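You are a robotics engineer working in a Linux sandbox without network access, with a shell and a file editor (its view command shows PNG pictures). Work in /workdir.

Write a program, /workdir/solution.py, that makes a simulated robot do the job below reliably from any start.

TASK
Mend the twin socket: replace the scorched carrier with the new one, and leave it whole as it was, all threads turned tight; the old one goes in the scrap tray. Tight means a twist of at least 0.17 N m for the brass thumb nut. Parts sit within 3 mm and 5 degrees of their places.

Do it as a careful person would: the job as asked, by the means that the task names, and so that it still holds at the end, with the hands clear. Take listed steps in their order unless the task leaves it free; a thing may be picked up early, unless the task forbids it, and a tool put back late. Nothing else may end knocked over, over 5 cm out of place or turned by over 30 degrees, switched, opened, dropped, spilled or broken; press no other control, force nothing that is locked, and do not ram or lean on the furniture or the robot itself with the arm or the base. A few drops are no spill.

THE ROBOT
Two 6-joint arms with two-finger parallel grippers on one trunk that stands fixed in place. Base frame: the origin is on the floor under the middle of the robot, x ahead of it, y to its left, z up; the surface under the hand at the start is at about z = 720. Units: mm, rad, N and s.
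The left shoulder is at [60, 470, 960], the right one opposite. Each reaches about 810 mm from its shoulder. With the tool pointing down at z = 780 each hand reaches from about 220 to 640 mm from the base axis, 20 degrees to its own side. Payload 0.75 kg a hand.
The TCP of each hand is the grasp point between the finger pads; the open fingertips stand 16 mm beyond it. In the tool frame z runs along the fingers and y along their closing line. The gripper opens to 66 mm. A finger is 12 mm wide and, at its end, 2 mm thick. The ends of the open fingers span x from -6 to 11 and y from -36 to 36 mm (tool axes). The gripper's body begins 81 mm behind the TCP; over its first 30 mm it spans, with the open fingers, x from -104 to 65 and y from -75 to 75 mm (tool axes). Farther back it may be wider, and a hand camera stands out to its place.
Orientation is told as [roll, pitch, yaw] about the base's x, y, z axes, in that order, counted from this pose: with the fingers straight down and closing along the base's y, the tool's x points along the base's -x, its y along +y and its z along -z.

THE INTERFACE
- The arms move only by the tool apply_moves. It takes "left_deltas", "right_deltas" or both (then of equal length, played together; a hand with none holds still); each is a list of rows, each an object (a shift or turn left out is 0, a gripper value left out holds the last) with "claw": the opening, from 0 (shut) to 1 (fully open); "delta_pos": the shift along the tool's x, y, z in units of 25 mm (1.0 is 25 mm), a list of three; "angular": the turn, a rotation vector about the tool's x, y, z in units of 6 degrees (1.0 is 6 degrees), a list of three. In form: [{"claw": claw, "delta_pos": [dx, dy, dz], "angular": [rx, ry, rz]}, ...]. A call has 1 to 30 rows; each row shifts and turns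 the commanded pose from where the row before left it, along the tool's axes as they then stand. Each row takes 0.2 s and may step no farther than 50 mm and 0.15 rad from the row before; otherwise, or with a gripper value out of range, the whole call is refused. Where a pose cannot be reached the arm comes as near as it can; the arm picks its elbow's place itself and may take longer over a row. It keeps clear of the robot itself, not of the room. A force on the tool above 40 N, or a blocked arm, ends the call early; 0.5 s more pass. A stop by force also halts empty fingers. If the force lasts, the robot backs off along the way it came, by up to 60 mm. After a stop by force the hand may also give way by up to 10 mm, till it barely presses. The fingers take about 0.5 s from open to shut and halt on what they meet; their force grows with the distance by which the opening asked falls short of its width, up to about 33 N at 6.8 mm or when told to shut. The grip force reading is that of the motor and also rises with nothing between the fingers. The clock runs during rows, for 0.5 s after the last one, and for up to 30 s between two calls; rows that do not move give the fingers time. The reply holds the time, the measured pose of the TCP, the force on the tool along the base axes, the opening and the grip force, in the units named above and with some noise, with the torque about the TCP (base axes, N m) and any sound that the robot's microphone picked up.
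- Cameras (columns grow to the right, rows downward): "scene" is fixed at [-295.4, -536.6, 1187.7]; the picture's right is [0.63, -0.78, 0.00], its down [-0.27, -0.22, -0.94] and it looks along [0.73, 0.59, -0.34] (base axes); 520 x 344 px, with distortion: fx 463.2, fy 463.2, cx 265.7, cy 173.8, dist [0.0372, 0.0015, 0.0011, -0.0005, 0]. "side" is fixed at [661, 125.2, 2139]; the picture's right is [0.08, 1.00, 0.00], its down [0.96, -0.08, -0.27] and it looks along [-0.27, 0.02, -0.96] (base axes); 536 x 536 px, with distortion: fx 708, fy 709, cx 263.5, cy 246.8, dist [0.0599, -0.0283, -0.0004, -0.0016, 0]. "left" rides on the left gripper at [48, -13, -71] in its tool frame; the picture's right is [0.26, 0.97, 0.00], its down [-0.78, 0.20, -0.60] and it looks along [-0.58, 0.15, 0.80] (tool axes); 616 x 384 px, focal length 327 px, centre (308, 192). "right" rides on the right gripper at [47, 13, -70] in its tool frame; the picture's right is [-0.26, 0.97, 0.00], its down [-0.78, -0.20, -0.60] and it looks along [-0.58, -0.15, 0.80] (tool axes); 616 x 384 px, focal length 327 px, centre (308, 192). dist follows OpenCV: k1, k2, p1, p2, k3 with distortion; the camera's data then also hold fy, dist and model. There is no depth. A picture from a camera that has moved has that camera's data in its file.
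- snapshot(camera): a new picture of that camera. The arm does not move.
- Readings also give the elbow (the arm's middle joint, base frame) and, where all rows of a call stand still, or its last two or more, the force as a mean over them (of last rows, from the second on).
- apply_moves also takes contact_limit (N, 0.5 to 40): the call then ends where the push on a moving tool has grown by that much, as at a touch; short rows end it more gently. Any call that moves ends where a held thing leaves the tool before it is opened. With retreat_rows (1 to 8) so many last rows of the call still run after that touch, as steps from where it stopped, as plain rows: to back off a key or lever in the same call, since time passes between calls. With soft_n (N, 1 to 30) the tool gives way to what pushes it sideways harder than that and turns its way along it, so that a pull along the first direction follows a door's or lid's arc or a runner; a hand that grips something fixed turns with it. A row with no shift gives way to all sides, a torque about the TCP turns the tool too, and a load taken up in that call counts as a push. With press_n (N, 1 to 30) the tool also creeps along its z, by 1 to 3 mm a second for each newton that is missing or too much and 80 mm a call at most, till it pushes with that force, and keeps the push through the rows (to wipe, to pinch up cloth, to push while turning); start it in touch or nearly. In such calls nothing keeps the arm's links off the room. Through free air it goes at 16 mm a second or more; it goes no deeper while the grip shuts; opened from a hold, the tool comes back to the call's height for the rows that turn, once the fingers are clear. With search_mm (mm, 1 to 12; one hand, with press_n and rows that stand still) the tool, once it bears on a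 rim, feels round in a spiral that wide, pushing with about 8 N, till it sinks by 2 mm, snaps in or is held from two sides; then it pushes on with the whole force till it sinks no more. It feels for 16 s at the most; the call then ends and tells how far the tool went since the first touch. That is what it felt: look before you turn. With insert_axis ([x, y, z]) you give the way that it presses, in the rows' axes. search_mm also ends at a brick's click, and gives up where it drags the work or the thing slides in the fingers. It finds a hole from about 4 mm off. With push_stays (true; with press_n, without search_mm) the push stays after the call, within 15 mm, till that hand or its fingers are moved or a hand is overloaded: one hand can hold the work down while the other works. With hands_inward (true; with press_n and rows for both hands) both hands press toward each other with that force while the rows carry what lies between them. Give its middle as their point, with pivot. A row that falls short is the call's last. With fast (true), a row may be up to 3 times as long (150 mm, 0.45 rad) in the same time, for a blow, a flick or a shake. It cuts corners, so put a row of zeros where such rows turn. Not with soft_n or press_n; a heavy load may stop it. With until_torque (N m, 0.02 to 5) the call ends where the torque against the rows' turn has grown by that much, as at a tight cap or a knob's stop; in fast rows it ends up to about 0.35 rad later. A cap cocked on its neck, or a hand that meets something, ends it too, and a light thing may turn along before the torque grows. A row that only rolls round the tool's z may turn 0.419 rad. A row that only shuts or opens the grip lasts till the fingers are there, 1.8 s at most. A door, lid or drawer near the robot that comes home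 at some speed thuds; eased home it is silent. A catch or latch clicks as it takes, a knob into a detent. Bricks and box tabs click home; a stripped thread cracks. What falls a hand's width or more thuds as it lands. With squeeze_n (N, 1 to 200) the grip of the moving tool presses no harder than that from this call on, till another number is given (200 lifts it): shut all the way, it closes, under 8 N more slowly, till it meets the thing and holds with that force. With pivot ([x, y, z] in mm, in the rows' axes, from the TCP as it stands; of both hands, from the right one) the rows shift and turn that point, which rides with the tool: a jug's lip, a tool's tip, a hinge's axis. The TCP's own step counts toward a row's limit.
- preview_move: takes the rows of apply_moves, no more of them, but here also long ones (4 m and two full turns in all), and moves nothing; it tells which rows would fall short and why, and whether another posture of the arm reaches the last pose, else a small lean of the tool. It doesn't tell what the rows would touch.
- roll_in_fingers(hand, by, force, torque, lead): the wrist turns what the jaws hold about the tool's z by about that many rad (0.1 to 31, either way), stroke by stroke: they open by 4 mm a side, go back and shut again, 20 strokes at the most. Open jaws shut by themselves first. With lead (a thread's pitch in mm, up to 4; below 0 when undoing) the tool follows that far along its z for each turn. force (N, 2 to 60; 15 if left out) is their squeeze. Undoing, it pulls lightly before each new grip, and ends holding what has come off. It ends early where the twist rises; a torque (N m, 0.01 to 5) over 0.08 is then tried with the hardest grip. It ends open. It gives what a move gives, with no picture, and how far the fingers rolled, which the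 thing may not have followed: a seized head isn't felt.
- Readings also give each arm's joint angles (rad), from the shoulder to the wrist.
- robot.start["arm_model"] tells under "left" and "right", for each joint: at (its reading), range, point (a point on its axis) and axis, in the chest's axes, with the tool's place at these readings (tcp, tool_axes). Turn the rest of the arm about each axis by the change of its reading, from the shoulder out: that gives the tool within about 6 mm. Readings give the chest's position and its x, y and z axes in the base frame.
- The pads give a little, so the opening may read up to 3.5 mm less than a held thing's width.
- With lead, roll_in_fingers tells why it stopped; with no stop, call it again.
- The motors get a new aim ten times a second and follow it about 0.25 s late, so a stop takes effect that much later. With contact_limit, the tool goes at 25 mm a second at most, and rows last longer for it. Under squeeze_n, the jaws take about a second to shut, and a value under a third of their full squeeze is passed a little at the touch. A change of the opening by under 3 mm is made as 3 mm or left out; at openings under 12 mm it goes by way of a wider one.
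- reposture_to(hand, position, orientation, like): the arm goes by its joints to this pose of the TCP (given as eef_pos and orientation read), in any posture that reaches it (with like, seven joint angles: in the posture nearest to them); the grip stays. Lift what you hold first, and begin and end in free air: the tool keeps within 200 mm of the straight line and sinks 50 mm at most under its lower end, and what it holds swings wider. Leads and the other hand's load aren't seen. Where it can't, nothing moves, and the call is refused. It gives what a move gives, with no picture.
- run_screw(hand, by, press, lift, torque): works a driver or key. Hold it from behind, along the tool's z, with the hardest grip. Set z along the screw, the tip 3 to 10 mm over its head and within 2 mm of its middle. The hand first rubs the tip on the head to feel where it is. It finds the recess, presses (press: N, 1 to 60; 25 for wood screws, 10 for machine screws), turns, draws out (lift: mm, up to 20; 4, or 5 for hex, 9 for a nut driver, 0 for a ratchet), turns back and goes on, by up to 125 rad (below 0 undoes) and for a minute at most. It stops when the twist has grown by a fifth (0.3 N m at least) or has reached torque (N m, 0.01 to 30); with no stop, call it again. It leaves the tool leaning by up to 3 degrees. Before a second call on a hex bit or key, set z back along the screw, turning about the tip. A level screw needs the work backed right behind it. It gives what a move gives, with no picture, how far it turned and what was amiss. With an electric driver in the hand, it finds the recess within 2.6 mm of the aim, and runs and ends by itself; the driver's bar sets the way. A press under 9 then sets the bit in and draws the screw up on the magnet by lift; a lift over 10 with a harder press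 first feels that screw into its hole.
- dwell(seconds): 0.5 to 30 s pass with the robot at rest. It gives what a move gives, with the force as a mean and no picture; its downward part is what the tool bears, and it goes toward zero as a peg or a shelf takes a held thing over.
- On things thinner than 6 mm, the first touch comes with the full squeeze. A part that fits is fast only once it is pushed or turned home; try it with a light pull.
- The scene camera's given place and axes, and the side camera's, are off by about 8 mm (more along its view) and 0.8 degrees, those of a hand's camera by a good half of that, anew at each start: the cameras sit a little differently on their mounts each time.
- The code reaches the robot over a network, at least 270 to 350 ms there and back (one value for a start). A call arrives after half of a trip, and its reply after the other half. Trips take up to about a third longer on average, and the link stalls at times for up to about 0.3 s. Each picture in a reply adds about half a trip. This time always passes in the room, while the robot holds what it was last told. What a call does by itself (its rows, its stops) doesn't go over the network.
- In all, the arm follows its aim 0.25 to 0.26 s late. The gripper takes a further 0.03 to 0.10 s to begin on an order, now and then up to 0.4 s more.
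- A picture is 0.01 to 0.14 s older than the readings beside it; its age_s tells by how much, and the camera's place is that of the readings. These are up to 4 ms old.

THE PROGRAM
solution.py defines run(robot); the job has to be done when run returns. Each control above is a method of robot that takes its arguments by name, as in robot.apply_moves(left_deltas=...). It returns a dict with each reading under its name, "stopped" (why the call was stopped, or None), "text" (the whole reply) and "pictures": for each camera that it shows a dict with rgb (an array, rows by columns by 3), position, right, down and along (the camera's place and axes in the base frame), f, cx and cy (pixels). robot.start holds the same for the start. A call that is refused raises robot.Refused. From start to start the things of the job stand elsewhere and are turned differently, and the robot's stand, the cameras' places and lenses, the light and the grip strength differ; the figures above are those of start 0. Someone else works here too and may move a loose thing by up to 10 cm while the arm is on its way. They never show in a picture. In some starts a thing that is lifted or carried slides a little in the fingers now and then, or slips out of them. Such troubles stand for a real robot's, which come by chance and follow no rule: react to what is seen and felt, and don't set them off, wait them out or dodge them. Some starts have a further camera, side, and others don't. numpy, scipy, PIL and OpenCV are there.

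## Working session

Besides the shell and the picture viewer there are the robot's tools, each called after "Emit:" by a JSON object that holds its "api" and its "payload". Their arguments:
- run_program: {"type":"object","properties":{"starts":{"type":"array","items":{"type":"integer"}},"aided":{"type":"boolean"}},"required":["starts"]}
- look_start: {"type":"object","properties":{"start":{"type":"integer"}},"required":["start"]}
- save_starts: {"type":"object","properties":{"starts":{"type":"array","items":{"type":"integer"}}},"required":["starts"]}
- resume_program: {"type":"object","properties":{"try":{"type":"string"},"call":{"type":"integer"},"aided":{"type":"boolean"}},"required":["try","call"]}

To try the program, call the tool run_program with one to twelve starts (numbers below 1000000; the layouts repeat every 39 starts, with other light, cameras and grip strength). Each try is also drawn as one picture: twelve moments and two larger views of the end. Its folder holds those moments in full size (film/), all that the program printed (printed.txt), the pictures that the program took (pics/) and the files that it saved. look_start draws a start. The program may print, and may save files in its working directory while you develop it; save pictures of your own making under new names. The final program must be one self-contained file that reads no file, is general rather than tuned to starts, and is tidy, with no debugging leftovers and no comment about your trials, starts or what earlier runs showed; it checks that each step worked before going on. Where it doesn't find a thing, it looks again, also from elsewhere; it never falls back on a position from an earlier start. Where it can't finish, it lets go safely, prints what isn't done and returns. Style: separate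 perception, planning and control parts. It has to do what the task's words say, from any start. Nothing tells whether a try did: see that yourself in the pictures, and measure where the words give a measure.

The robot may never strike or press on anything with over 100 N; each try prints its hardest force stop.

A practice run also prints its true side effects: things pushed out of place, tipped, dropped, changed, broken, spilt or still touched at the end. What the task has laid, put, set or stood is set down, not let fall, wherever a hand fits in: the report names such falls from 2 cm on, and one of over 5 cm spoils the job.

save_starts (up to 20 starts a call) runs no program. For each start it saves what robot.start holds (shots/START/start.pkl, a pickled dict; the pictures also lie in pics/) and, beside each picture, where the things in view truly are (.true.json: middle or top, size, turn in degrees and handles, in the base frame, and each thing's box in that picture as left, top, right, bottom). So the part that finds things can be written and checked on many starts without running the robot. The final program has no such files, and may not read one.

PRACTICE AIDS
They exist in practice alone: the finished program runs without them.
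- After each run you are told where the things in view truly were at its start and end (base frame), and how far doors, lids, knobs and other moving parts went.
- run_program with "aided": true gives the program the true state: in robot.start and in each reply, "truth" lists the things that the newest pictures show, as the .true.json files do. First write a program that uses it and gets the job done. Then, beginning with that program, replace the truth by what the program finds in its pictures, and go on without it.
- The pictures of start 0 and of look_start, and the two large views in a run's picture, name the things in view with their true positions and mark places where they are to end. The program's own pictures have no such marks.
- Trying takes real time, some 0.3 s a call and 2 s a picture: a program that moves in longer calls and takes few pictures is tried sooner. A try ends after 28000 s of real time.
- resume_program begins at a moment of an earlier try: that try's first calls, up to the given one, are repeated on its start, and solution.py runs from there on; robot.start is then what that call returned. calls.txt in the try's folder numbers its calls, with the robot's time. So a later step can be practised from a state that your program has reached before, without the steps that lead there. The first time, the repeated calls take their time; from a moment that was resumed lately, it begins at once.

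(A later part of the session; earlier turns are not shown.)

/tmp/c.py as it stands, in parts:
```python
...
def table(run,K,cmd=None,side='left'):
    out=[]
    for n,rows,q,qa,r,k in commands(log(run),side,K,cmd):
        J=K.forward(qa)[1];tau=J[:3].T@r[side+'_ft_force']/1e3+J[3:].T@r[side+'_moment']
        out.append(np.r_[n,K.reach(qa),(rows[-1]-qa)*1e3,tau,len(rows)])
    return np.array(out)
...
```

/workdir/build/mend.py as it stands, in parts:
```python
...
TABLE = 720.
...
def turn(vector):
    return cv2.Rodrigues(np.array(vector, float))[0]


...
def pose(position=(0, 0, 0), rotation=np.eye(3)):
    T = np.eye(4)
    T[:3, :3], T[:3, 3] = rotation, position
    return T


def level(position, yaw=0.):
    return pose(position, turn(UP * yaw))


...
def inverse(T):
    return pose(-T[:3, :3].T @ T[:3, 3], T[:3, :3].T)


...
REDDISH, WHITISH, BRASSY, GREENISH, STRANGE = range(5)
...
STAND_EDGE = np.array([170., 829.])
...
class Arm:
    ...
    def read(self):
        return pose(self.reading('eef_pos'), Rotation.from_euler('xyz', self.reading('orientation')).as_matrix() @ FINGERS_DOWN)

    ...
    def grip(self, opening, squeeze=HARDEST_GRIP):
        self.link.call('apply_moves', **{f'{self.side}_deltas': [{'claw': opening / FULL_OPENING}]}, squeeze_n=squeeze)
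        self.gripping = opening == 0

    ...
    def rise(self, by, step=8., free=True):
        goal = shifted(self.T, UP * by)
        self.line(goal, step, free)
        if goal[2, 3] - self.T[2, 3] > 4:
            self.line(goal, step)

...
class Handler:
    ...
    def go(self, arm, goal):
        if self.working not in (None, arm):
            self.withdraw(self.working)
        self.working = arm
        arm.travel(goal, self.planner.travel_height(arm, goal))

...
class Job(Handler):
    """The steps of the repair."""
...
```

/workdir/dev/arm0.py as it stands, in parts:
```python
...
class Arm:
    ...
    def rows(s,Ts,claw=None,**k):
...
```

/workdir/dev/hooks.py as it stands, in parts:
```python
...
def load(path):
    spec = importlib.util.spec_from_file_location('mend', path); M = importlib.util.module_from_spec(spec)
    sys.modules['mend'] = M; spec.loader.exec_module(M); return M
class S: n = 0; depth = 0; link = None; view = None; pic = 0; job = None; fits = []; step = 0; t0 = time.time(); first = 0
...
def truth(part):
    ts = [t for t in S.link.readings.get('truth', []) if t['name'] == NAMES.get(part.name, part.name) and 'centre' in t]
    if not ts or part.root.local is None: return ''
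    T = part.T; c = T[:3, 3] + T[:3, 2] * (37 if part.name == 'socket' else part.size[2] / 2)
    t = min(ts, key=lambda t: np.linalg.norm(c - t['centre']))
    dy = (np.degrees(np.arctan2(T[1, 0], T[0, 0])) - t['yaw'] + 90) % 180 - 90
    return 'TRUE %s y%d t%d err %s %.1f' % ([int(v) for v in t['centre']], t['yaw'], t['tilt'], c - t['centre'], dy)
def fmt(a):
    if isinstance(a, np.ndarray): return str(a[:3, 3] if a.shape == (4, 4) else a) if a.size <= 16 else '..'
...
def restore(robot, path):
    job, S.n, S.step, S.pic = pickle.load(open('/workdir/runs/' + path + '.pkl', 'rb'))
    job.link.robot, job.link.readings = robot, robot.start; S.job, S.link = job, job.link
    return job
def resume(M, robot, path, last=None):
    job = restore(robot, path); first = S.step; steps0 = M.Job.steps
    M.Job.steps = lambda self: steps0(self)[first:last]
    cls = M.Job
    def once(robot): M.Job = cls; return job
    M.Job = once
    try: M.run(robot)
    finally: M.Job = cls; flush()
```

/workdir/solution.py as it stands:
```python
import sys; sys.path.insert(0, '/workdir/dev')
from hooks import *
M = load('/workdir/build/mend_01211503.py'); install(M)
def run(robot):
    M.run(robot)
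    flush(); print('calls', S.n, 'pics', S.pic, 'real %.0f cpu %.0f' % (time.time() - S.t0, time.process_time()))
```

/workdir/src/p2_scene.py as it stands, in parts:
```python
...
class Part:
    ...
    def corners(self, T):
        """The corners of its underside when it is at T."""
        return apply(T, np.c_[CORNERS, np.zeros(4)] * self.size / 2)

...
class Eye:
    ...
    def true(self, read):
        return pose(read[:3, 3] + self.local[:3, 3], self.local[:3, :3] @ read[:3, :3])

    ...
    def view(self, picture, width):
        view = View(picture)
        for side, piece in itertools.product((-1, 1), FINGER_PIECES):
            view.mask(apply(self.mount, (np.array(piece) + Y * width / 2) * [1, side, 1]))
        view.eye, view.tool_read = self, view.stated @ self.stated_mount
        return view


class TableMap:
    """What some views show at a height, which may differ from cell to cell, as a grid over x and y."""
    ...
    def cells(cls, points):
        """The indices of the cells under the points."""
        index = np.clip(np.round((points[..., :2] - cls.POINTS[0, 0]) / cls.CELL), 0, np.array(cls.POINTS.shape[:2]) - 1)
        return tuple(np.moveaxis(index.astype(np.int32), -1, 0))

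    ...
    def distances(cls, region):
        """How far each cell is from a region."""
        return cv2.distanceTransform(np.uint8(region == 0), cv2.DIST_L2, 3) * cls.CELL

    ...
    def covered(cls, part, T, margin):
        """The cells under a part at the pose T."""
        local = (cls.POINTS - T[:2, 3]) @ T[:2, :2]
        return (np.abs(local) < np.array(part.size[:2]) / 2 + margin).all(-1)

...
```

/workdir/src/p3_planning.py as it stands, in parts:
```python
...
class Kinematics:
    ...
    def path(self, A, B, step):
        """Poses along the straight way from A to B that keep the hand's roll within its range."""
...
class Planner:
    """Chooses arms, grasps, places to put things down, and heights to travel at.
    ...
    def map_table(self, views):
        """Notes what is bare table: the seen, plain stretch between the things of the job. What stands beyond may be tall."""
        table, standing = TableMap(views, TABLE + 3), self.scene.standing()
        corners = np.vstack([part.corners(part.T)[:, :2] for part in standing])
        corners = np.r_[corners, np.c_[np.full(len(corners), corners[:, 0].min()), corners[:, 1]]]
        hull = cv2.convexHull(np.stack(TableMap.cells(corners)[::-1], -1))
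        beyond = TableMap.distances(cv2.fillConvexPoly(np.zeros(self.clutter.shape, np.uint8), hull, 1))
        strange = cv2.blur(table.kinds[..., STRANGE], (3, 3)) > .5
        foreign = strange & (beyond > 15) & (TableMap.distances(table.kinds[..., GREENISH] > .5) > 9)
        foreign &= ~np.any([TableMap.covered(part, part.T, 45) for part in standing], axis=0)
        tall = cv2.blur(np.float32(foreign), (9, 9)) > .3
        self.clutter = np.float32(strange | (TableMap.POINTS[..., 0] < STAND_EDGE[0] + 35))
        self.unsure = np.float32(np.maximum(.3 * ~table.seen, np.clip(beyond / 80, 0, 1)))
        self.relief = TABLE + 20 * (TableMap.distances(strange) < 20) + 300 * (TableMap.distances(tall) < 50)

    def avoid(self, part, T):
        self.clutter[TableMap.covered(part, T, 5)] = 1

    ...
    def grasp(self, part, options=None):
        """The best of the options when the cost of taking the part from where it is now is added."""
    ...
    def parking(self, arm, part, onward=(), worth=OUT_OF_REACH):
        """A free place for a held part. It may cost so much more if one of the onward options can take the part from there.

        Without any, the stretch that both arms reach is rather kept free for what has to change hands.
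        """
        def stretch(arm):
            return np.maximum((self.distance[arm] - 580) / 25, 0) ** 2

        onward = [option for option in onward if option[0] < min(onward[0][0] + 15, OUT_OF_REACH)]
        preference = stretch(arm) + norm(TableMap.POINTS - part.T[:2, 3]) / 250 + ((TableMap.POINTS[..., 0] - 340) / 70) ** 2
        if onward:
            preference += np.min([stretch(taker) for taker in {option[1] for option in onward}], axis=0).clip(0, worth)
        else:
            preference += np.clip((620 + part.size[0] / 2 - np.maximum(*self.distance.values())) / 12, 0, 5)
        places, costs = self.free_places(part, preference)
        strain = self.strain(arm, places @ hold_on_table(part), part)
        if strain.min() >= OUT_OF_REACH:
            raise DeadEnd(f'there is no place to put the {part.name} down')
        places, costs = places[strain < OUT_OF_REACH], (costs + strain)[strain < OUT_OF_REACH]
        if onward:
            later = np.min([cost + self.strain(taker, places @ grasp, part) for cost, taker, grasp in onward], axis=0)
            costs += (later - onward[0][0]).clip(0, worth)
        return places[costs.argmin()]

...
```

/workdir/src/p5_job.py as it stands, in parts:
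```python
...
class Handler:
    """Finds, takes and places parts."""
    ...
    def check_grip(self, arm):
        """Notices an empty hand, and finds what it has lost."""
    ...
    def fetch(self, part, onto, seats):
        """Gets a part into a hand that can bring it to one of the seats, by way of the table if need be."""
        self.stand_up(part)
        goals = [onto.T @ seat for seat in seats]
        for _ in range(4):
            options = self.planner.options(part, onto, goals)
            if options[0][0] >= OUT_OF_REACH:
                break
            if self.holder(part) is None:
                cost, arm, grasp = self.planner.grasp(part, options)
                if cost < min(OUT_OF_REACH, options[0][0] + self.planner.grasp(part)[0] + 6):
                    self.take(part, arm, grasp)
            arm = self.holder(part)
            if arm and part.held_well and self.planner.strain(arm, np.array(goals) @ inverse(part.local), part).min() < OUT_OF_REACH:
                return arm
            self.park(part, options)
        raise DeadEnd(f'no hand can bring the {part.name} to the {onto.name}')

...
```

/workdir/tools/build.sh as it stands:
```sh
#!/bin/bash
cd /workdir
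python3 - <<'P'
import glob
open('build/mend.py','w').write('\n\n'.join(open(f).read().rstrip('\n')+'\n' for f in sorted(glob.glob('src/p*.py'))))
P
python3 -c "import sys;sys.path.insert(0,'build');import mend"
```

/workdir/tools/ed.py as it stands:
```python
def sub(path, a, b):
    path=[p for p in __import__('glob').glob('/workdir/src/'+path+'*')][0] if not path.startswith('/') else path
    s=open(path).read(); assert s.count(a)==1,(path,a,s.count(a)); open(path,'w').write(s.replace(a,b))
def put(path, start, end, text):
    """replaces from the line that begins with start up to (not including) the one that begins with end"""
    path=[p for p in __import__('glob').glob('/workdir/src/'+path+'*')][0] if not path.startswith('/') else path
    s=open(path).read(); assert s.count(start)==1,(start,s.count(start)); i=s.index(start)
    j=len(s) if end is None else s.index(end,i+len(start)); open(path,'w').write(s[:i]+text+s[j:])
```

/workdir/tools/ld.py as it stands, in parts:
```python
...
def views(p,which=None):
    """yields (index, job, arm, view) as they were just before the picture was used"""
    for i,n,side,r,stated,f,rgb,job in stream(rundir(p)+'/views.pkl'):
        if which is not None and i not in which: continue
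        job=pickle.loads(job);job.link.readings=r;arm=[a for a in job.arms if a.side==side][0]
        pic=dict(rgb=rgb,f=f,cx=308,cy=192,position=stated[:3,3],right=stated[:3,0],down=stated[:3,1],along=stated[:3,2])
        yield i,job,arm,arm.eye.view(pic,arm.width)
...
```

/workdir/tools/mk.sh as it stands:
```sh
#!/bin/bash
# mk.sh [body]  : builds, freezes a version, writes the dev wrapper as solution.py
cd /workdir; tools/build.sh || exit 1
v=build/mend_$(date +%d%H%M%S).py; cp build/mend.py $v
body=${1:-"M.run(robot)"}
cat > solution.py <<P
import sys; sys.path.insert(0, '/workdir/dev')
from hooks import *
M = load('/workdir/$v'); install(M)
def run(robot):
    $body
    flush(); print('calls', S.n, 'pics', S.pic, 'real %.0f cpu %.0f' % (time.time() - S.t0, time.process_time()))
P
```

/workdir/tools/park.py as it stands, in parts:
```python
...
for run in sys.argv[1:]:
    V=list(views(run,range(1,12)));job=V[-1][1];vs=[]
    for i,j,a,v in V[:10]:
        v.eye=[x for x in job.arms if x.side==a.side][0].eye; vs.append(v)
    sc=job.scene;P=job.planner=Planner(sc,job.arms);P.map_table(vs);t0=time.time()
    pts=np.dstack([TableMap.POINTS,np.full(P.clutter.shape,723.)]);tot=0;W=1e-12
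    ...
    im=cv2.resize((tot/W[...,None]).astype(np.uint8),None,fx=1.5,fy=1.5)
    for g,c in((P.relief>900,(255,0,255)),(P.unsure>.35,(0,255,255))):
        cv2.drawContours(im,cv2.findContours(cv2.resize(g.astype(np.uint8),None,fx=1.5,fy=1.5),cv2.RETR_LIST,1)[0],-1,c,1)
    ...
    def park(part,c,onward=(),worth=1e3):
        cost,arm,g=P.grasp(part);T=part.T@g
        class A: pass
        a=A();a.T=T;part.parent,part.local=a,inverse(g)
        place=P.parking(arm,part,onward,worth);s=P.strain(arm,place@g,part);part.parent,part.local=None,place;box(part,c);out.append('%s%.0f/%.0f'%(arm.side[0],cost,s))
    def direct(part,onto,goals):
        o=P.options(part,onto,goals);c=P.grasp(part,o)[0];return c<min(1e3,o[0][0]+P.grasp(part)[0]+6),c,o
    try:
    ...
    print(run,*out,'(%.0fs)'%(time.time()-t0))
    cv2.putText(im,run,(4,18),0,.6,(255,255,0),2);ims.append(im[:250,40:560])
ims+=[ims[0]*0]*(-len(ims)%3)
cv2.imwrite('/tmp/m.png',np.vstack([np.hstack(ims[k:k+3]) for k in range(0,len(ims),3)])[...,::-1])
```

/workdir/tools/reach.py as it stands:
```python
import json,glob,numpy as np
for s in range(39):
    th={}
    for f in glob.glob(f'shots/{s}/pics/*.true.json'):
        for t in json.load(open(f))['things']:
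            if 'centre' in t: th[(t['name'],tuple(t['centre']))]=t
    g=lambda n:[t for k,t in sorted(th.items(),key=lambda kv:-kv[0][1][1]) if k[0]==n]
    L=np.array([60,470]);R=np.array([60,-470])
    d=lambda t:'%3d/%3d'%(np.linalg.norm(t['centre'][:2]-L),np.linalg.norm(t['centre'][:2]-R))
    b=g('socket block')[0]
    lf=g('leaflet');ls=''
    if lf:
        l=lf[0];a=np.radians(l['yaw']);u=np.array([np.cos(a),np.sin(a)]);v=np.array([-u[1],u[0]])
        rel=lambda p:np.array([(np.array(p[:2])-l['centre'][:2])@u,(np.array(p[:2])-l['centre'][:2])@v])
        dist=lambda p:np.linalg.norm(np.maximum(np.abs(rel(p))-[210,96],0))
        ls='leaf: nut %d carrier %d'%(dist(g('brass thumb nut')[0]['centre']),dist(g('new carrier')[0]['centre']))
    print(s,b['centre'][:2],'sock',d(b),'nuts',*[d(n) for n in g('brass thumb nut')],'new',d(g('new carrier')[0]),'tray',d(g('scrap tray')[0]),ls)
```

View /tmp/m.png

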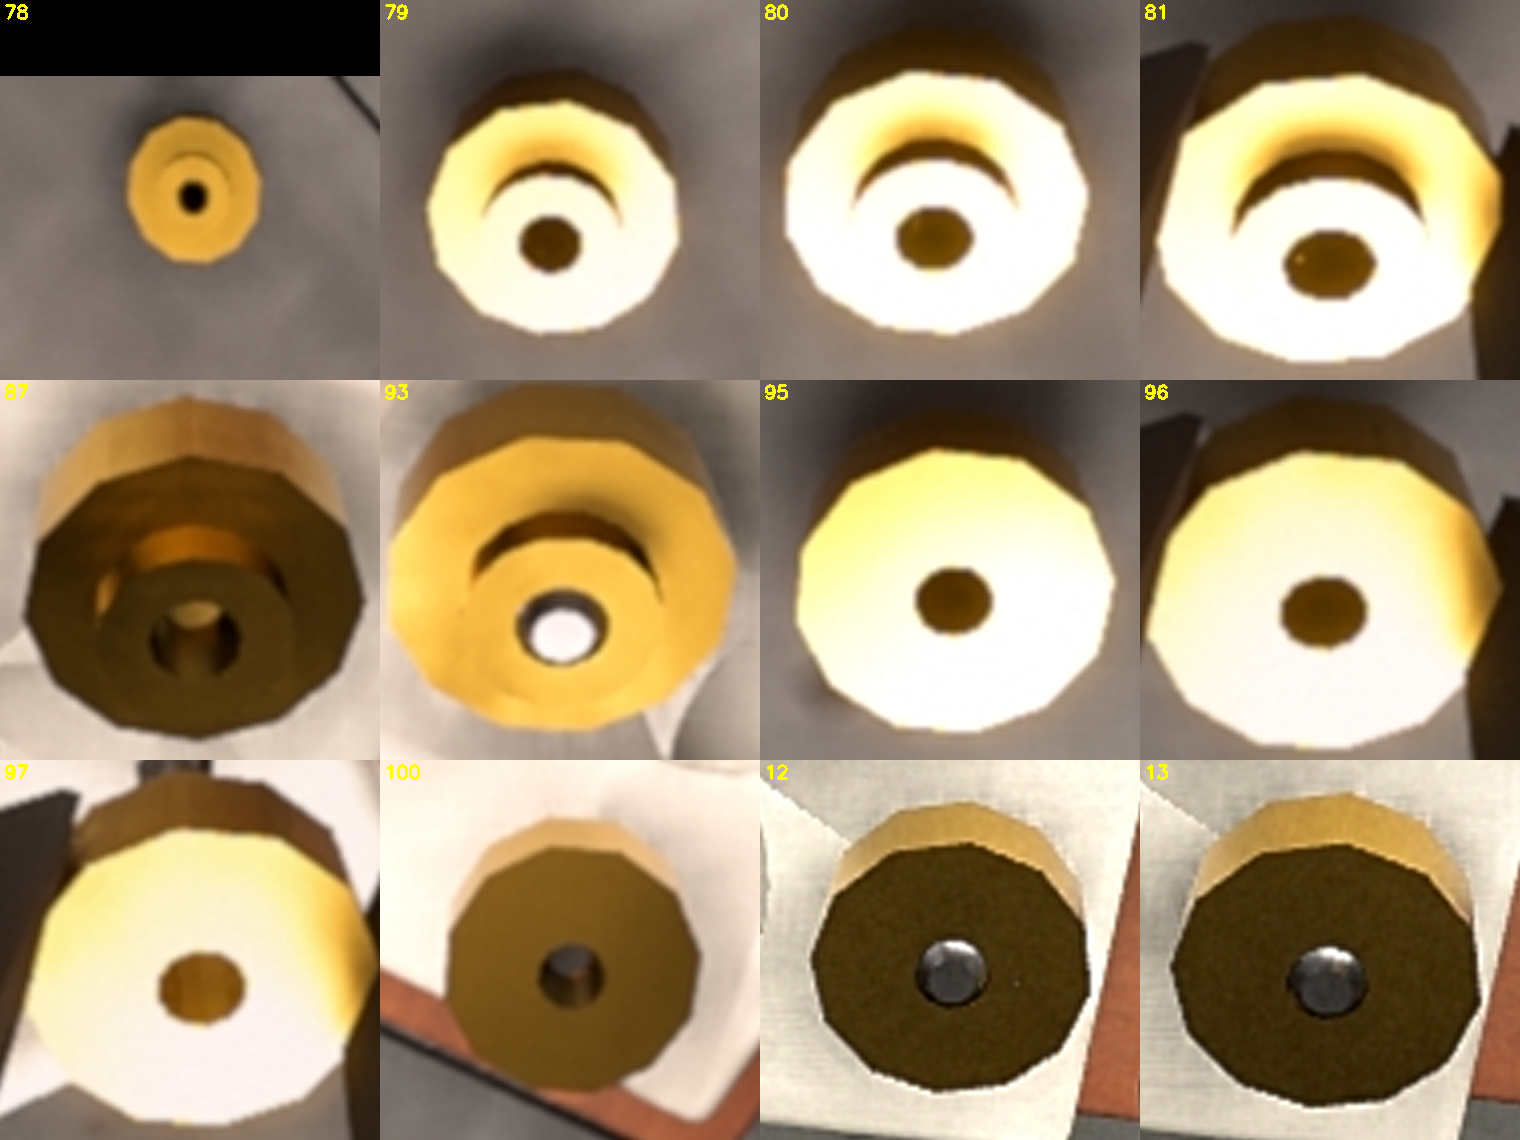

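```bash
cd /workdir; sed -i 's/    sc=job.scene;P=/    for p in job.scene.parts: p.failed_grasps=[]\n    sc=job.scene;P=/' tools/park.py; python3 tools/park.py 029_start{0,4,6,7,13,15,25,29,33,36} 027_start{19,20,21,24} 025_start38 | tail -5
```

```text
027_start19 l3/0 l0/0 l0/30 l0/0 | new 4 bar 0 bar 0 scrap 33 l0/30 33 cover 30 nut 3 nut 0 (6s)
027_start20 r1/0 l1/0 l2/0 l2/0 | new 2 bar 2 bar 2 scrap 2 cover 2 nut 2 nut 1 (3s)
027_start21 l0/0 l0/1 l0/2 l0/5 | new 2 bar 3 bar 2 scrap 0 cover 1 nut 0 nut 1 (3s)
027_start24 l2/0 l0/0 l0/0 l0/2 | new 1 bar 1 bar 0 scrap 9 l0/0 6 cover 0 nut 2 nut 0 (7s)
025_start38 l0/0 l0/0 l0/1 l0/0 | new 3 bar 0 bar 0 scrap 0 cover 1 nut 0 nut 0 (3s)
```

View /tmp/m.png

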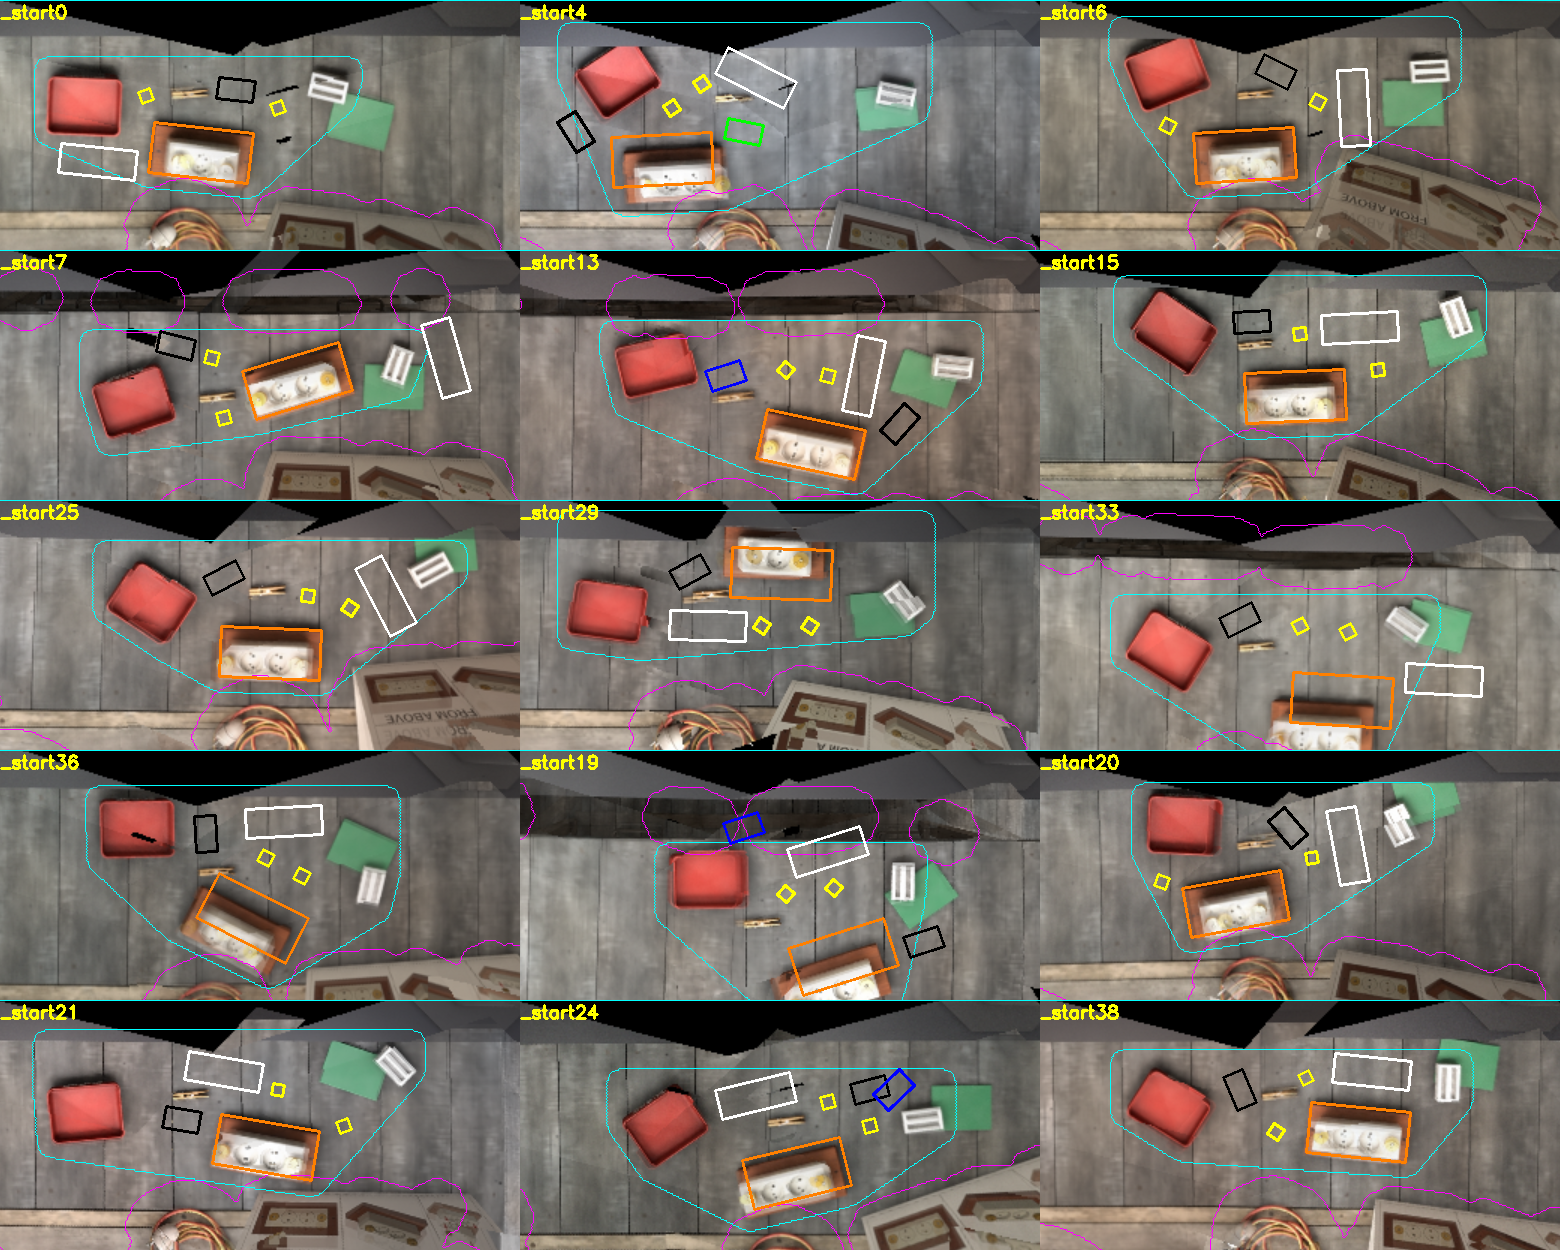

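```bash
cd /workdir; python3 - <<'P'
exec(open('tools/ed.py').read())
put('p3','        corners = np.r_[corners, np.c_[np.full','    def avoid','''        front, x = corners[:, 0].min(), TableMap.POINTS[..., 0]
        hull = cv2.convexHull(np.stack(TableMap.cells(np.r_[corners, corners * [0, 1] + [front, 0]])[::-1], -1))
        beyond = TableMap.distances(cv2.fillConvexPoly(np.zeros(x.shape, np.uint8), hull, 1))
        strange = (cv2.blur(table.kinds[..., STRANGE], (3, 3)) > .5) & (x > front)
        foreign = strange & (beyond > 15) & (TableMap.distances(table.kinds[..., GREENISH] > .5) > 9)
        foreign &= ~np.any([TableMap.covered(part, part.T, 45) for part in standing], axis=0)
        tall = cv2.blur(np.float32(foreign), (9, 9)) > .3
        self.clutter = np.float32(strange | (x < max(front - 15, STAND_EDGE[0] + 30)))
        self.unsure = np.float32(np.maximum(.3 * ~table.seen, np.clip(beyond / 80, 0, 1)))
        self.relief = TABLE + 20 * (TableMap.distances(strange) < 20) + 300 * (TableMap.distances(tall) < 50)

''')
sub('p3',"(cv2.blur(table.kinds[..., STRANGE], (3, 3)) > .5) & (x > front)","(cv2.blur(table.kinds[..., STRANGE], (3, 3)) > .5) & (x > front - 15)")
sub('p5','self.planner.grasp(part)[0] + 6)','self.planner.grasp(part)[0] + 9)')
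P
sed -i 's/P.grasp(part)\[0\]+6)/P.grasp(part)[0]+9)/' tools/park.py; tools/build.sh;  python3 tools/park.py 029_start{0,4,6,7,13,15,25,29,33,36} 027_start{19,20,21,24} 025_start17
```

```text
029_start0 r1/0 l1/0 r2/2 r2/1 | new 2 bar 4 bar 2 scrap 1 cover 2 nut 1 nut 1 (3s)
029_start4 r0/0 r3/0 r0/5 r0/0 | new 1012 l2/0 bar 0 bar 0 scrap 0 cover 2 nut 0 nut 3 (6s)
029_start6 r2/0 l1/0 l1/4 l1/1 | new 5 bar 2 bar 2 scrap 4 cover 6 nut 2 nut 1 (3s)
029_start7 l0/0 l0/4 l0/1 l0/3 | new 1 bar 1 bar 2 scrap 0 cover 1 nut 0 nut 4 (3s)
029_start13 l2/0 l0/0 l0/0 l0/0 | new 3 bar 1 bar 0 scrap 1 cover 0 nut 2 nut 0 (3s)
029_start15 l1/0 l0/0 l0/1 l0/1 | new 1 bar 0 bar 5 scrap 0 cover 0 nut 1 nut 0 (3s)
029_start25 l0/0 l0/1 l0/2 l0/0 | new 7 bar 0 bar 0 scrap 1 cover 2 nut 1 nut 1 (3s)
029_start29 l0/0 l0/0 l0/5 l0/4 | new 1 bar 2 bar 9 scrap 1 cover 3 nut 0 nut 0 (5s)
029_start33 l3/0 l0/0 l0/0 l0/5 | new 3 bar 4 bar 2 scrap 5 cover 1 nut 3 nut 0 (5s)
029_start36 l2/0 l0/0 l1/0 l1/0 | new 1 bar 2 bar 0 scrap 0 cover 1 nut 3 nut 0 (5s)
027_start19 l3/0 l0/0 l0/0 l0/0 | new 1 bar 0 bar 0 scrap 3 cover 0 nut 3 nut 0 (6s)
027_start20 r1/0 l1/0 l2/0 l2/0 | new 2 bar 2 bar 2 scrap 2 cover 2 nut 2 nut 1 (3s)
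027_start21 l0/0 l0/1 l0/2 l0/5 | new 2 bar 3 bar 2 scrap 0 cover 1 nut 0 nut 1 (3s)
027_start24 l2/0 l0/0 l0/0 l0/1 | new 1 bar 1 bar 0 scrap 9 l0/1 6 cover 0 nut 2 nut 0 (7s)
025_start17 l0/0 l0/0 l0/3 l0/3 | new 0 bar 2 bar 1 scrap 43 l1/1 7 cover 2 nut 0 nut 0 (4s)
```

View /tmp/m.png

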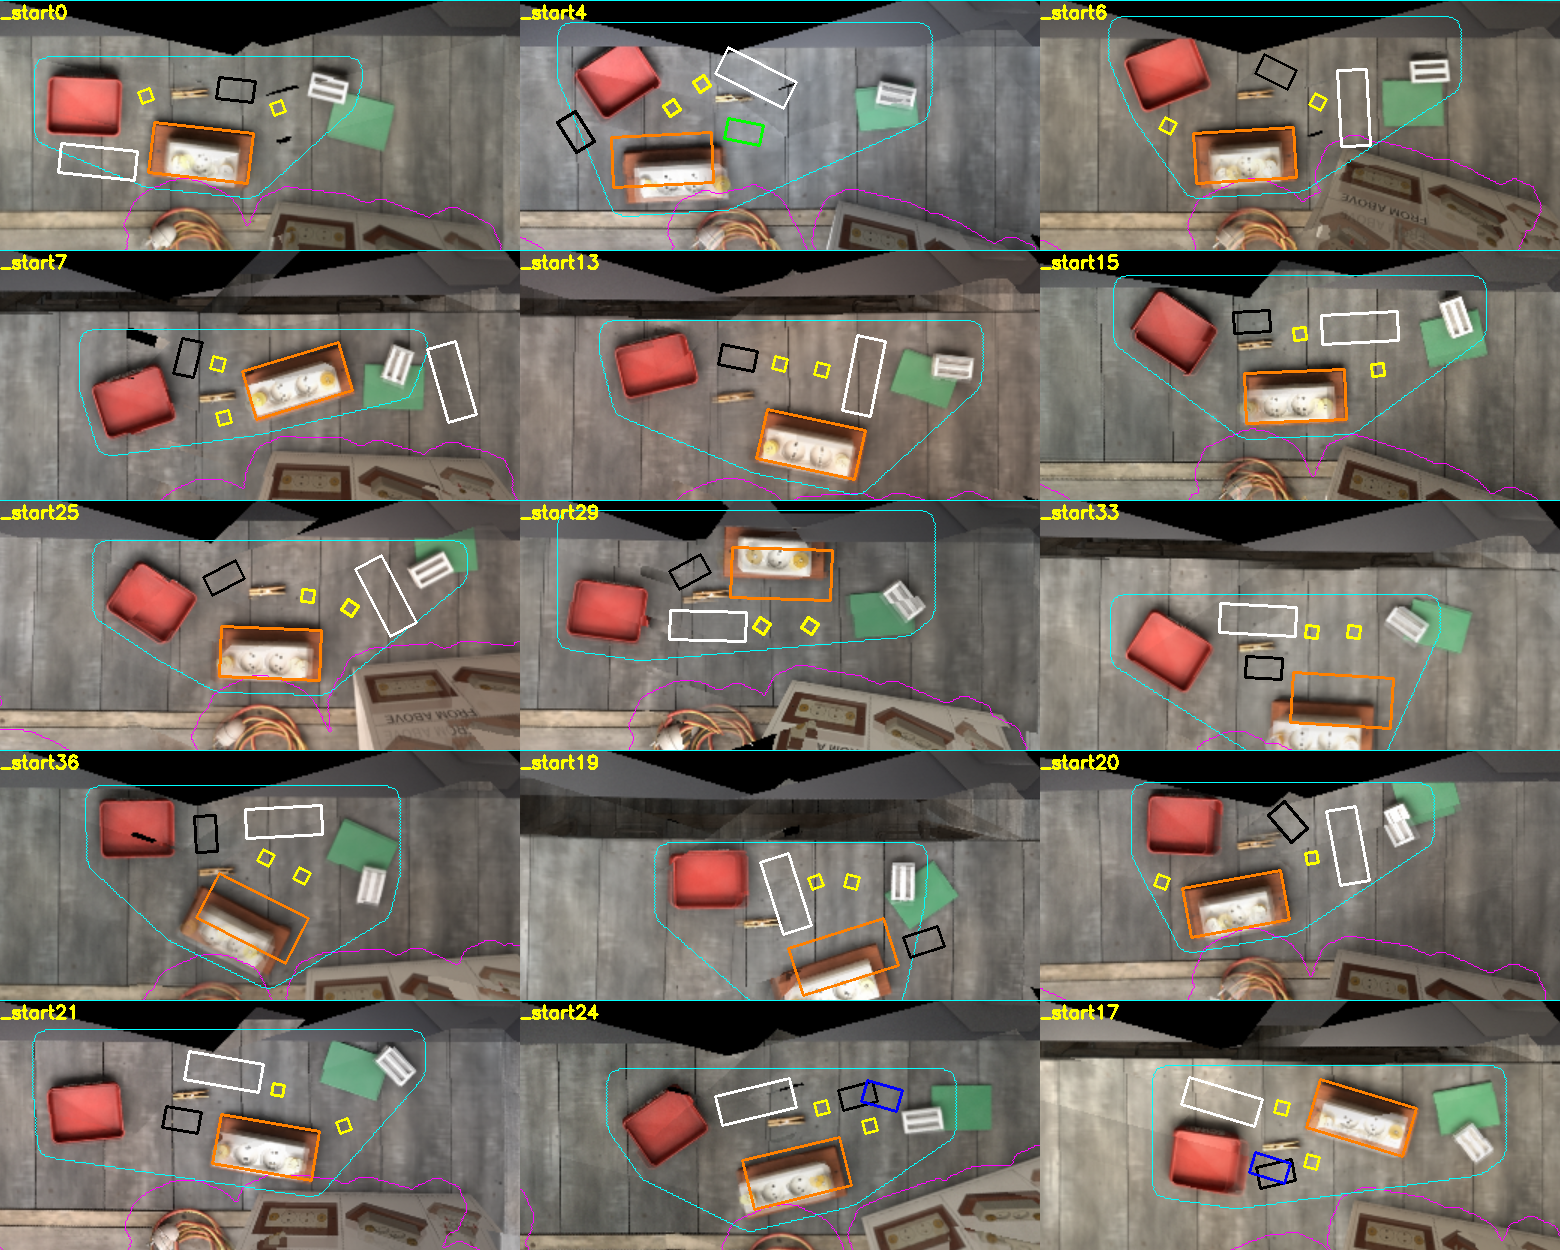

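```bash
cd /workdir; python3 - <<'P'
exec(open('tools/ed.py').read())
sub('p5','''        for _ in range(4):
            options =''','''        for attempt in range(4):
            options =''')
sub('p5','self.planner.grasp(part)[0] + 9)','self.planner.grasp(part)[0] + 10 * 3 ** attempt)')
sub('p3','/ 12, 0, 5)','/ 10, 0, 3 + part.size[0] / 20)')
s=open('tools/park.py').read()
a=s.index("    V=list(views");b=s.index("    for g,c in")
s=s[:a]+'''    import json
    T={}
    for f in glob.glob('shots/%s/pics/*.true.json'%run):
        for t in json.load(open(f))['things']: T.setdefault(t['name'],t)
    class R: pass
    r=R(); r.start=pickle.load(open('shots/%s/start.pkl'%run,'rb')); job=Job(r); sc=job.scene; P=job.planner; t0=time.time()
    def L(n,z=720):
        t=T[n]; c=t.get('centre',t.get('top')); return level((c[0],c[1],z),np.radians(t['yaw']))
    sc.block.local=L('socket block'); sc.tray.local=L('scrap tray'); sc.new.local=L('new carrier',726)
    kinds=np.zeros(P.clutter.shape+(5,),np.float32)
    for n in ('socket block','scrap tray','new carrier','clothes peg','spares board','leaflet'):
        if n in T:
            o=R();o.size=T[n]['size'];m=TableMap.covered(o,L(n),-20 if n=='leaflet' else 3);kinds[m,STRANGE]=1
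            if n=='spares board': kinds[m,GREENISH]=1
    def fake(self,v,h): self.kinds=kinds;self.seen=np.ones(P.clutter.shape,bool)
    TableMap.__init__=fake;P.map_table([])
    edge=T['clothes peg']['centre'][0]-162
    im=cv2.resize(np.uint8(np.dstack([110*(TableMap.POINTS[...,0]>edge)+60*kinds[...,STRANGE]]*3)),None,fx=1.5,fy=1.5)
'''+s[b:]
s=s.replace("ims.append(im[:250,40:560])","ims.append(cv2.resize(im[:250,40:560],None,fx=.6,fy=.6))").replace('%3','%5').replace('k+3','k+5').replace('len(ims),3','len(ims),5').replace('(4,18)','(44,18)').replace('[0]+9)','[0]+10)')
open('tools/park39.py','w').write(s)
P
tools/build.sh; python3 tools/park39.py $(seq 0 38) | sed 's/ (.*//'
```

```text
0 l1/0 r1/0 r2/1 r2/1 | new 2 bar 2 bar 4 scrap 1 cover 2 nut 1 nut 1
1 l0/0 l0/1 l0/0 l0/1 | new 0 bar 1 bar 1 scrap 1 cover 0 nut 0 nut 1
2 l0/1 l0/0 l0/5 l0/0 | new 1 bar 0 bar 0 scrap 1 cover 5 nut 1 nut 0
3 l0/0 l0/0 l0/0 l0/0 | new 1 bar 0 bar 0 scrap 1 cover 0 nut 0 nut 0
4 r3/0 r0/0 r0/0 r0/4 | new 1011 l1/0 bar 10 bar 1 scrap 2 cover 0 nut 3 nut 0
5 l3/0 r1/0 r2/1 r2/0 | new 3 bar 1 bar 2 scrap 0 cover 2 nut 3 nut 1
6 l1/0 r2/0 l2/5 l2/1 | new 4 bar 1 bar 11 scrap 2 cover 7 nut 1 nut 2
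7 l0/0 l0/4 l0/1 l0/0 | new 0 bar 0 bar 0 scrap 1014 l0/34 1 cover 1 nut 0 nut 4
8 l0/0 l1/1 l0/0 l0/0 | new 1 bar 0 bar 0 scrap 2 cover 0 nut 0 nut 1
9 l0/0 l0/0 l0/0 l0/0 | new 0 bar 0 bar 0 scrap 0 cover 0 nut 0 nut 0
10 l0/0 l0/1 l0/0 l0/0 | new 1 bar 0 bar 0 scrap 2 cover 0 nut 0 nut 1
11 l0/0 l0/1 l0/1 l0/2 | new 0 bar 1 bar 1 scrap 1 cover 0 nut 0 nut 1
12 l0/0 l0/2 l0/2 l0/1 | new 0 bar 0 bar 0 scrap 6 cover 2 nut 0 nut 2
13 l0/0 l2/0 l0/0 l0/0 | new 2 bar 0 bar 1 scrap 1 cover 0 nut 0 nut 2
14 l0/0 l4/0 l1/2 l1/5 | new 1 bar 4 bar 7 scrap 3 cover 1 nut 0 nut 4
15 l0/0 l1/0 l0/1 l0/2 | new 1 bar 10 bar 0 scrap 2 cover 0 nut 0 nut 1
16 l0/0 l2/0 l0/1 l0/0 | new 0 bar 0 bar 0 scrap 1033 l0/5 1 cover 1 nut 0 nut 3
17 l0/0 l0/0 l0/3 l0/3 | new 1 bar 1 bar 2 scrap 13 l1/2 7 cover 1 nut 0 nut 0
18 l0/1 l0/0 l0/0 l0/3 | new 0 bar 1 bar 3 scrap 1026 l2/4 2 cover 0 nut 1 nut 0
19 l0/0 l2/0 l0/0 l0/0 | new 0 bar 0 bar 0 scrap 2 cover 0 nut 0 nut 3
20 l1/0 r1/0 l2/0 l2/1 | new 2 bar 2 bar 7 scrap 1 cover 2 nut 1 nut 1
21 l0/0 l0/1 l0/1 l0/5 | new 2 bar 2 bar 3 scrap 0 cover 1 nut 0 nut 1
22 l0/0 l2/0 l0/1 l0/1 | new 1 bar 1 bar 1 scrap 5 cover 1 nut 0 nut 2
23 l0/0 r2/0 l1/0 l1/1 | new 1 bar 1 bar 2 scrap 1022 l0/11 1 cover 1 nut 0 nut 2
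24 l0/0 l2/0 l0/0 l0/1 | new 1 bar 0 bar 1 scrap 10 cover 0 nut 0 nut 3
25 l0/0 l0/1 l0/2 l0/0 | new 2 bar 0 bar 0 scrap 1 cover 1 nut 0 nut 1
26 l0/0 l0/0 l0/4 l0/2 | new 3 bar 3 bar 1 scrap 36 l2/2 6 cover 5 nut 0 nut 0
27 l0/0 l2/0 l0/0 l0/1 | new 1 bar 1 bar 1 scrap 0 cover 0 nut 0 nut 2
28 l0/0 l0/0 l0/3 l0/1 | new 1 bar 30 bar 0 scrap 3 cover 3 nut 0 nut 0
29 l0/0 l0/0 l0/5 l1/3 | new 2 bar 6 bar 1 scrap 0 cover 3 nut 0 nut 0
30 l0/0 l0/0 l0/4 l0/0 | new 0 bar 0 bar 0 scrap 1027 l0/0 3 cover 3 nut 0 nut 0
31 l0/0 l0/0 l0/1 l0/1 | new 1 bar 1 bar 0 scrap 4 cover 0 nut 0 nut 0
32 l0/0 l2/0 l0/0 l0/1 | new 0 bar 1 bar 1 scrap 1 cover 0 nut 0 nut 2
33 l0/0 l3/0 l0/0 l0/0 | new 1 bar 0 bar 1 scrap 1016 l0/5 3 cover 1 nut 0 nut 3
34 l0/0 l0/0 l0/5 l0/1 | new 0 bar 0 bar 0 scrap 1026 l0/13 0 cover 5 nut 0 nut 0
35 l0/0 l2/0 l1/0 l1/1 | new 1 bar 1 bar 2 scrap 1 cover 1 nut 1 nut 2
36 l0/0 l3/0 l1/0 l1/0 | new 1 bar 0 bar 1 scrap 0 cover 1 nut 0 nut 3
37 l0/0 l2/0 l0/0 l0/1 | new 0 bar 1 bar 1 scrap 3 cover 0 nut 0 nut 2
38 l0/0 l0/1 l0/0 l0/2 | new 1 bar 0 bar 0 scrap 67 l1/5 5 cover 1 nut 0 nut 1/workdir/build/mend.py:633: RuntimeWarning: overflow encountered in multiply
  return cv2.distanceTransform(np.uint8(region == 0), cv2.DIST_L2, 3) * cls.CELL
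```

View /tmp/m.png

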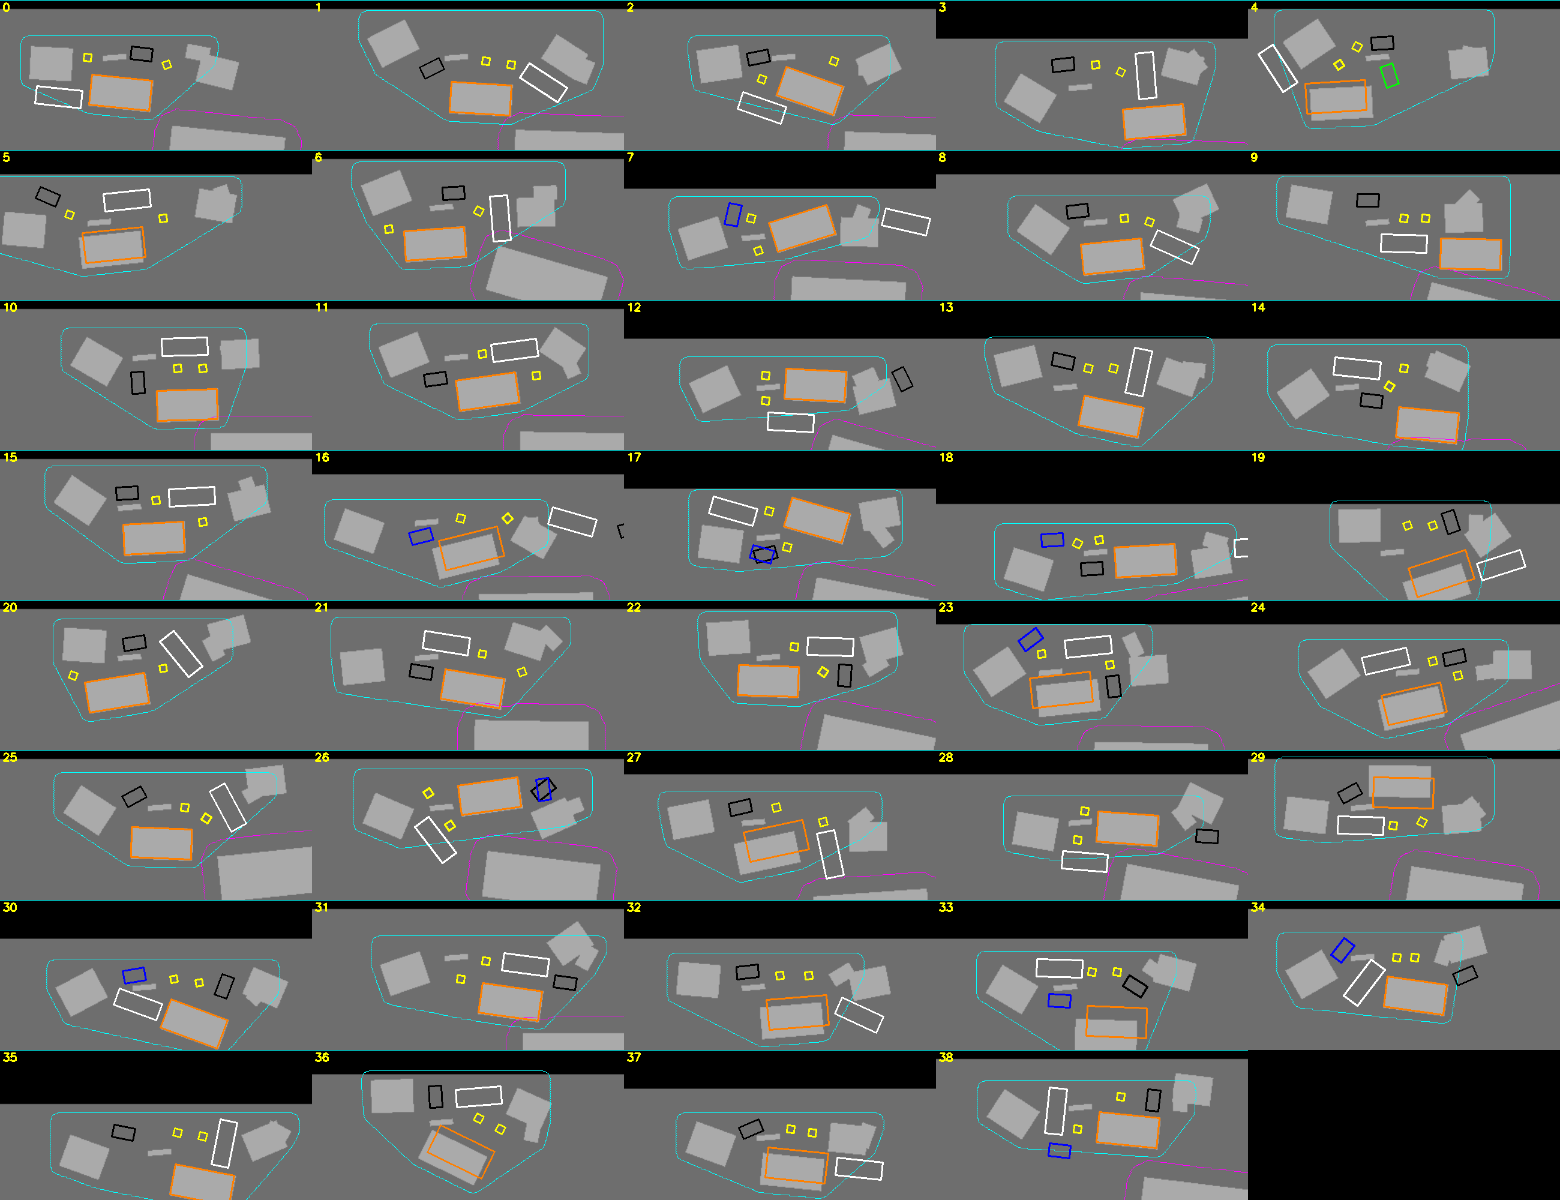

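```bash
cd /workdir; python3 - <<'P'
exec(open('tools/ed.py').read())
sub('p3','np.maximum(.3 * ~table.seen, np.clip(beyond / 80, 0, 1))','.3 * ~table.seen + np.minimum(beyond / 90, 2)')
sub('p2','return cv2.distanceTransform(np.uint8(region == 0), cv2.DIST_L2, 3) * cls.CELL','return np.minimum(cv2.distanceTransform(np.uint8(region == 0), cv2.DIST_L2, 3), 1e3) * cls.CELL')
s=open('dev/hooks.py').read()
s=s.replace('''    job.link.robot, job.link.readings = robot, robot.start; S.job, S.link = job, job.link
''','''    job.link.robot, job.link.readings = robot, robot.start; S.job, S.link = job, job.link
    if not hasattr(job.planner, 'relief'):
        M = sys.modules['mend']; rows = []
        with open('/workdir/runs/' + path.split('/')[0] + '/views.pkl', 'rb') as f: rows = [pickle.load(f) for _ in range(11)]
        early = pickle.loads(rows[-1][-1]); vs = []
        for i, n, side, r, stated, focal, rgb, _ in rows[:10]:
            vs.append([a for a in early.arms if a.side == side][0].eye.view(dict(rgb=rgb, f=focal, cx=308, cy=192, position=stated[:3, 3], right=stated[:3, 0], down=stated[:3, 1], along=stated[:3, 2]), r[side + '_gripper_width']))
        job.planner = M.Planner(early.scene, job.arms); job.planner.map_table(vs); job.planner.scene = job.scene
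''')
s=s.replace('''    T = part.T; c = T[:3, 3] + T[:3, 2] * (37 if part.name == 'socket' else part.size[2] / 2)
''','''    T = part.T; c = T[:3, 3] + T[:3, 2] * (37 if part.name == 'socket' else part.size[2] / 2)
    if part.attitude is not None: T = T @ part.frame
''')
s=s.replace("""(np.degrees(np.arctan2(T[1, 0], T[0, 0])) - t['yaw'] + 90) % 180 - 90
""","""(np.degrees(np.arctan2(T[1, 0], T[0, 0])) - t['yaw'] + 90) % 180 - 90
    if part.attitude is not None or t['tilt'] > 30: return 'A%s TRUE %s y%d t%d err %s %.1f' % (part.attitude, [int(v) for v in t['centre']], t['yaw'], t['tilt'], c - t['centre'], dy)
""")
s+='''
def sabotage(M, drops):
    """practice only: lets the load fall before an insertion; drops = [(name, lean, side tilt, height)] in order"""
    insert0 = M.Handler.insert; drops = list(drops)
    def insert(self, arm, onto, seats):
        part = arm.held
        if drops and part.name == drops[0][0]:
            _, lean, side, height = drops.pop(0); place = self.planner.parking(arm, part)
            tilt = M.pose(M.UP * height, M.turn(np.radians([side, lean, 0])))
            self.go(arm, place @ tilt @ M.inverse(part.local)); arm.grip(66); arm.rise(40); arm.grip(0); self.check_grip(arm)
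        return insert0(self, arm, onto, seats)
    M.Handler.insert = insert
'''
open('dev/hooks.py','w').write(s)
P
tools/mk.sh "resume(M, robot, '029_start36/ck08', last=9)"; grep "=== STEP" runs/029_start36/trace.txt | awk '{print $5":"$1}' | tr '\n' ' '; for s in 0 13 15 25; do echo; grep "=== STEP" runs/029_start$s/trace.txt | awk '{print $5":"$1}' | tr '\n' ' '; done; sed -n 437,442p runs/029_start36/calls.txt | cut -c1-150
```

```text
0:0 1:30 2:54 3:175 4:292 5:326 6:358 7:396 8:436 9:532 10:534 
0:0 1:30 2:30 3:111 4:210 5:248 6:279 7:324 8:364 9:402 10:444 11:502 12:699 13:875 14:903 15:903 16:905 
0:0 1:30 2:30 3:115 4:196 5:230 6:265 7:314 8:348 9:381 10:414 11:465 12:606 13:749 14:777 15:777 16:779 
0:0 1:30 2:30 3:122 4:213 5:244 6:273 7:314 8:347 9:384 10:422 11:468 12:598 13:725 14:748 15:748 16:750 
0:0 1:30 2:30 3:114 4:197 5:231 6:263 7:362 8:413 9:445 10:479 11:524 12:760 13:895 14:919 15:919 16:921 437 760.5 s apply_moves
438 764.8 s apply_moves
439 765.8 s reposture_to
440 767.8 s apply_moves
441 768.7 s apply_moves
442 769.0 s snapshot
```

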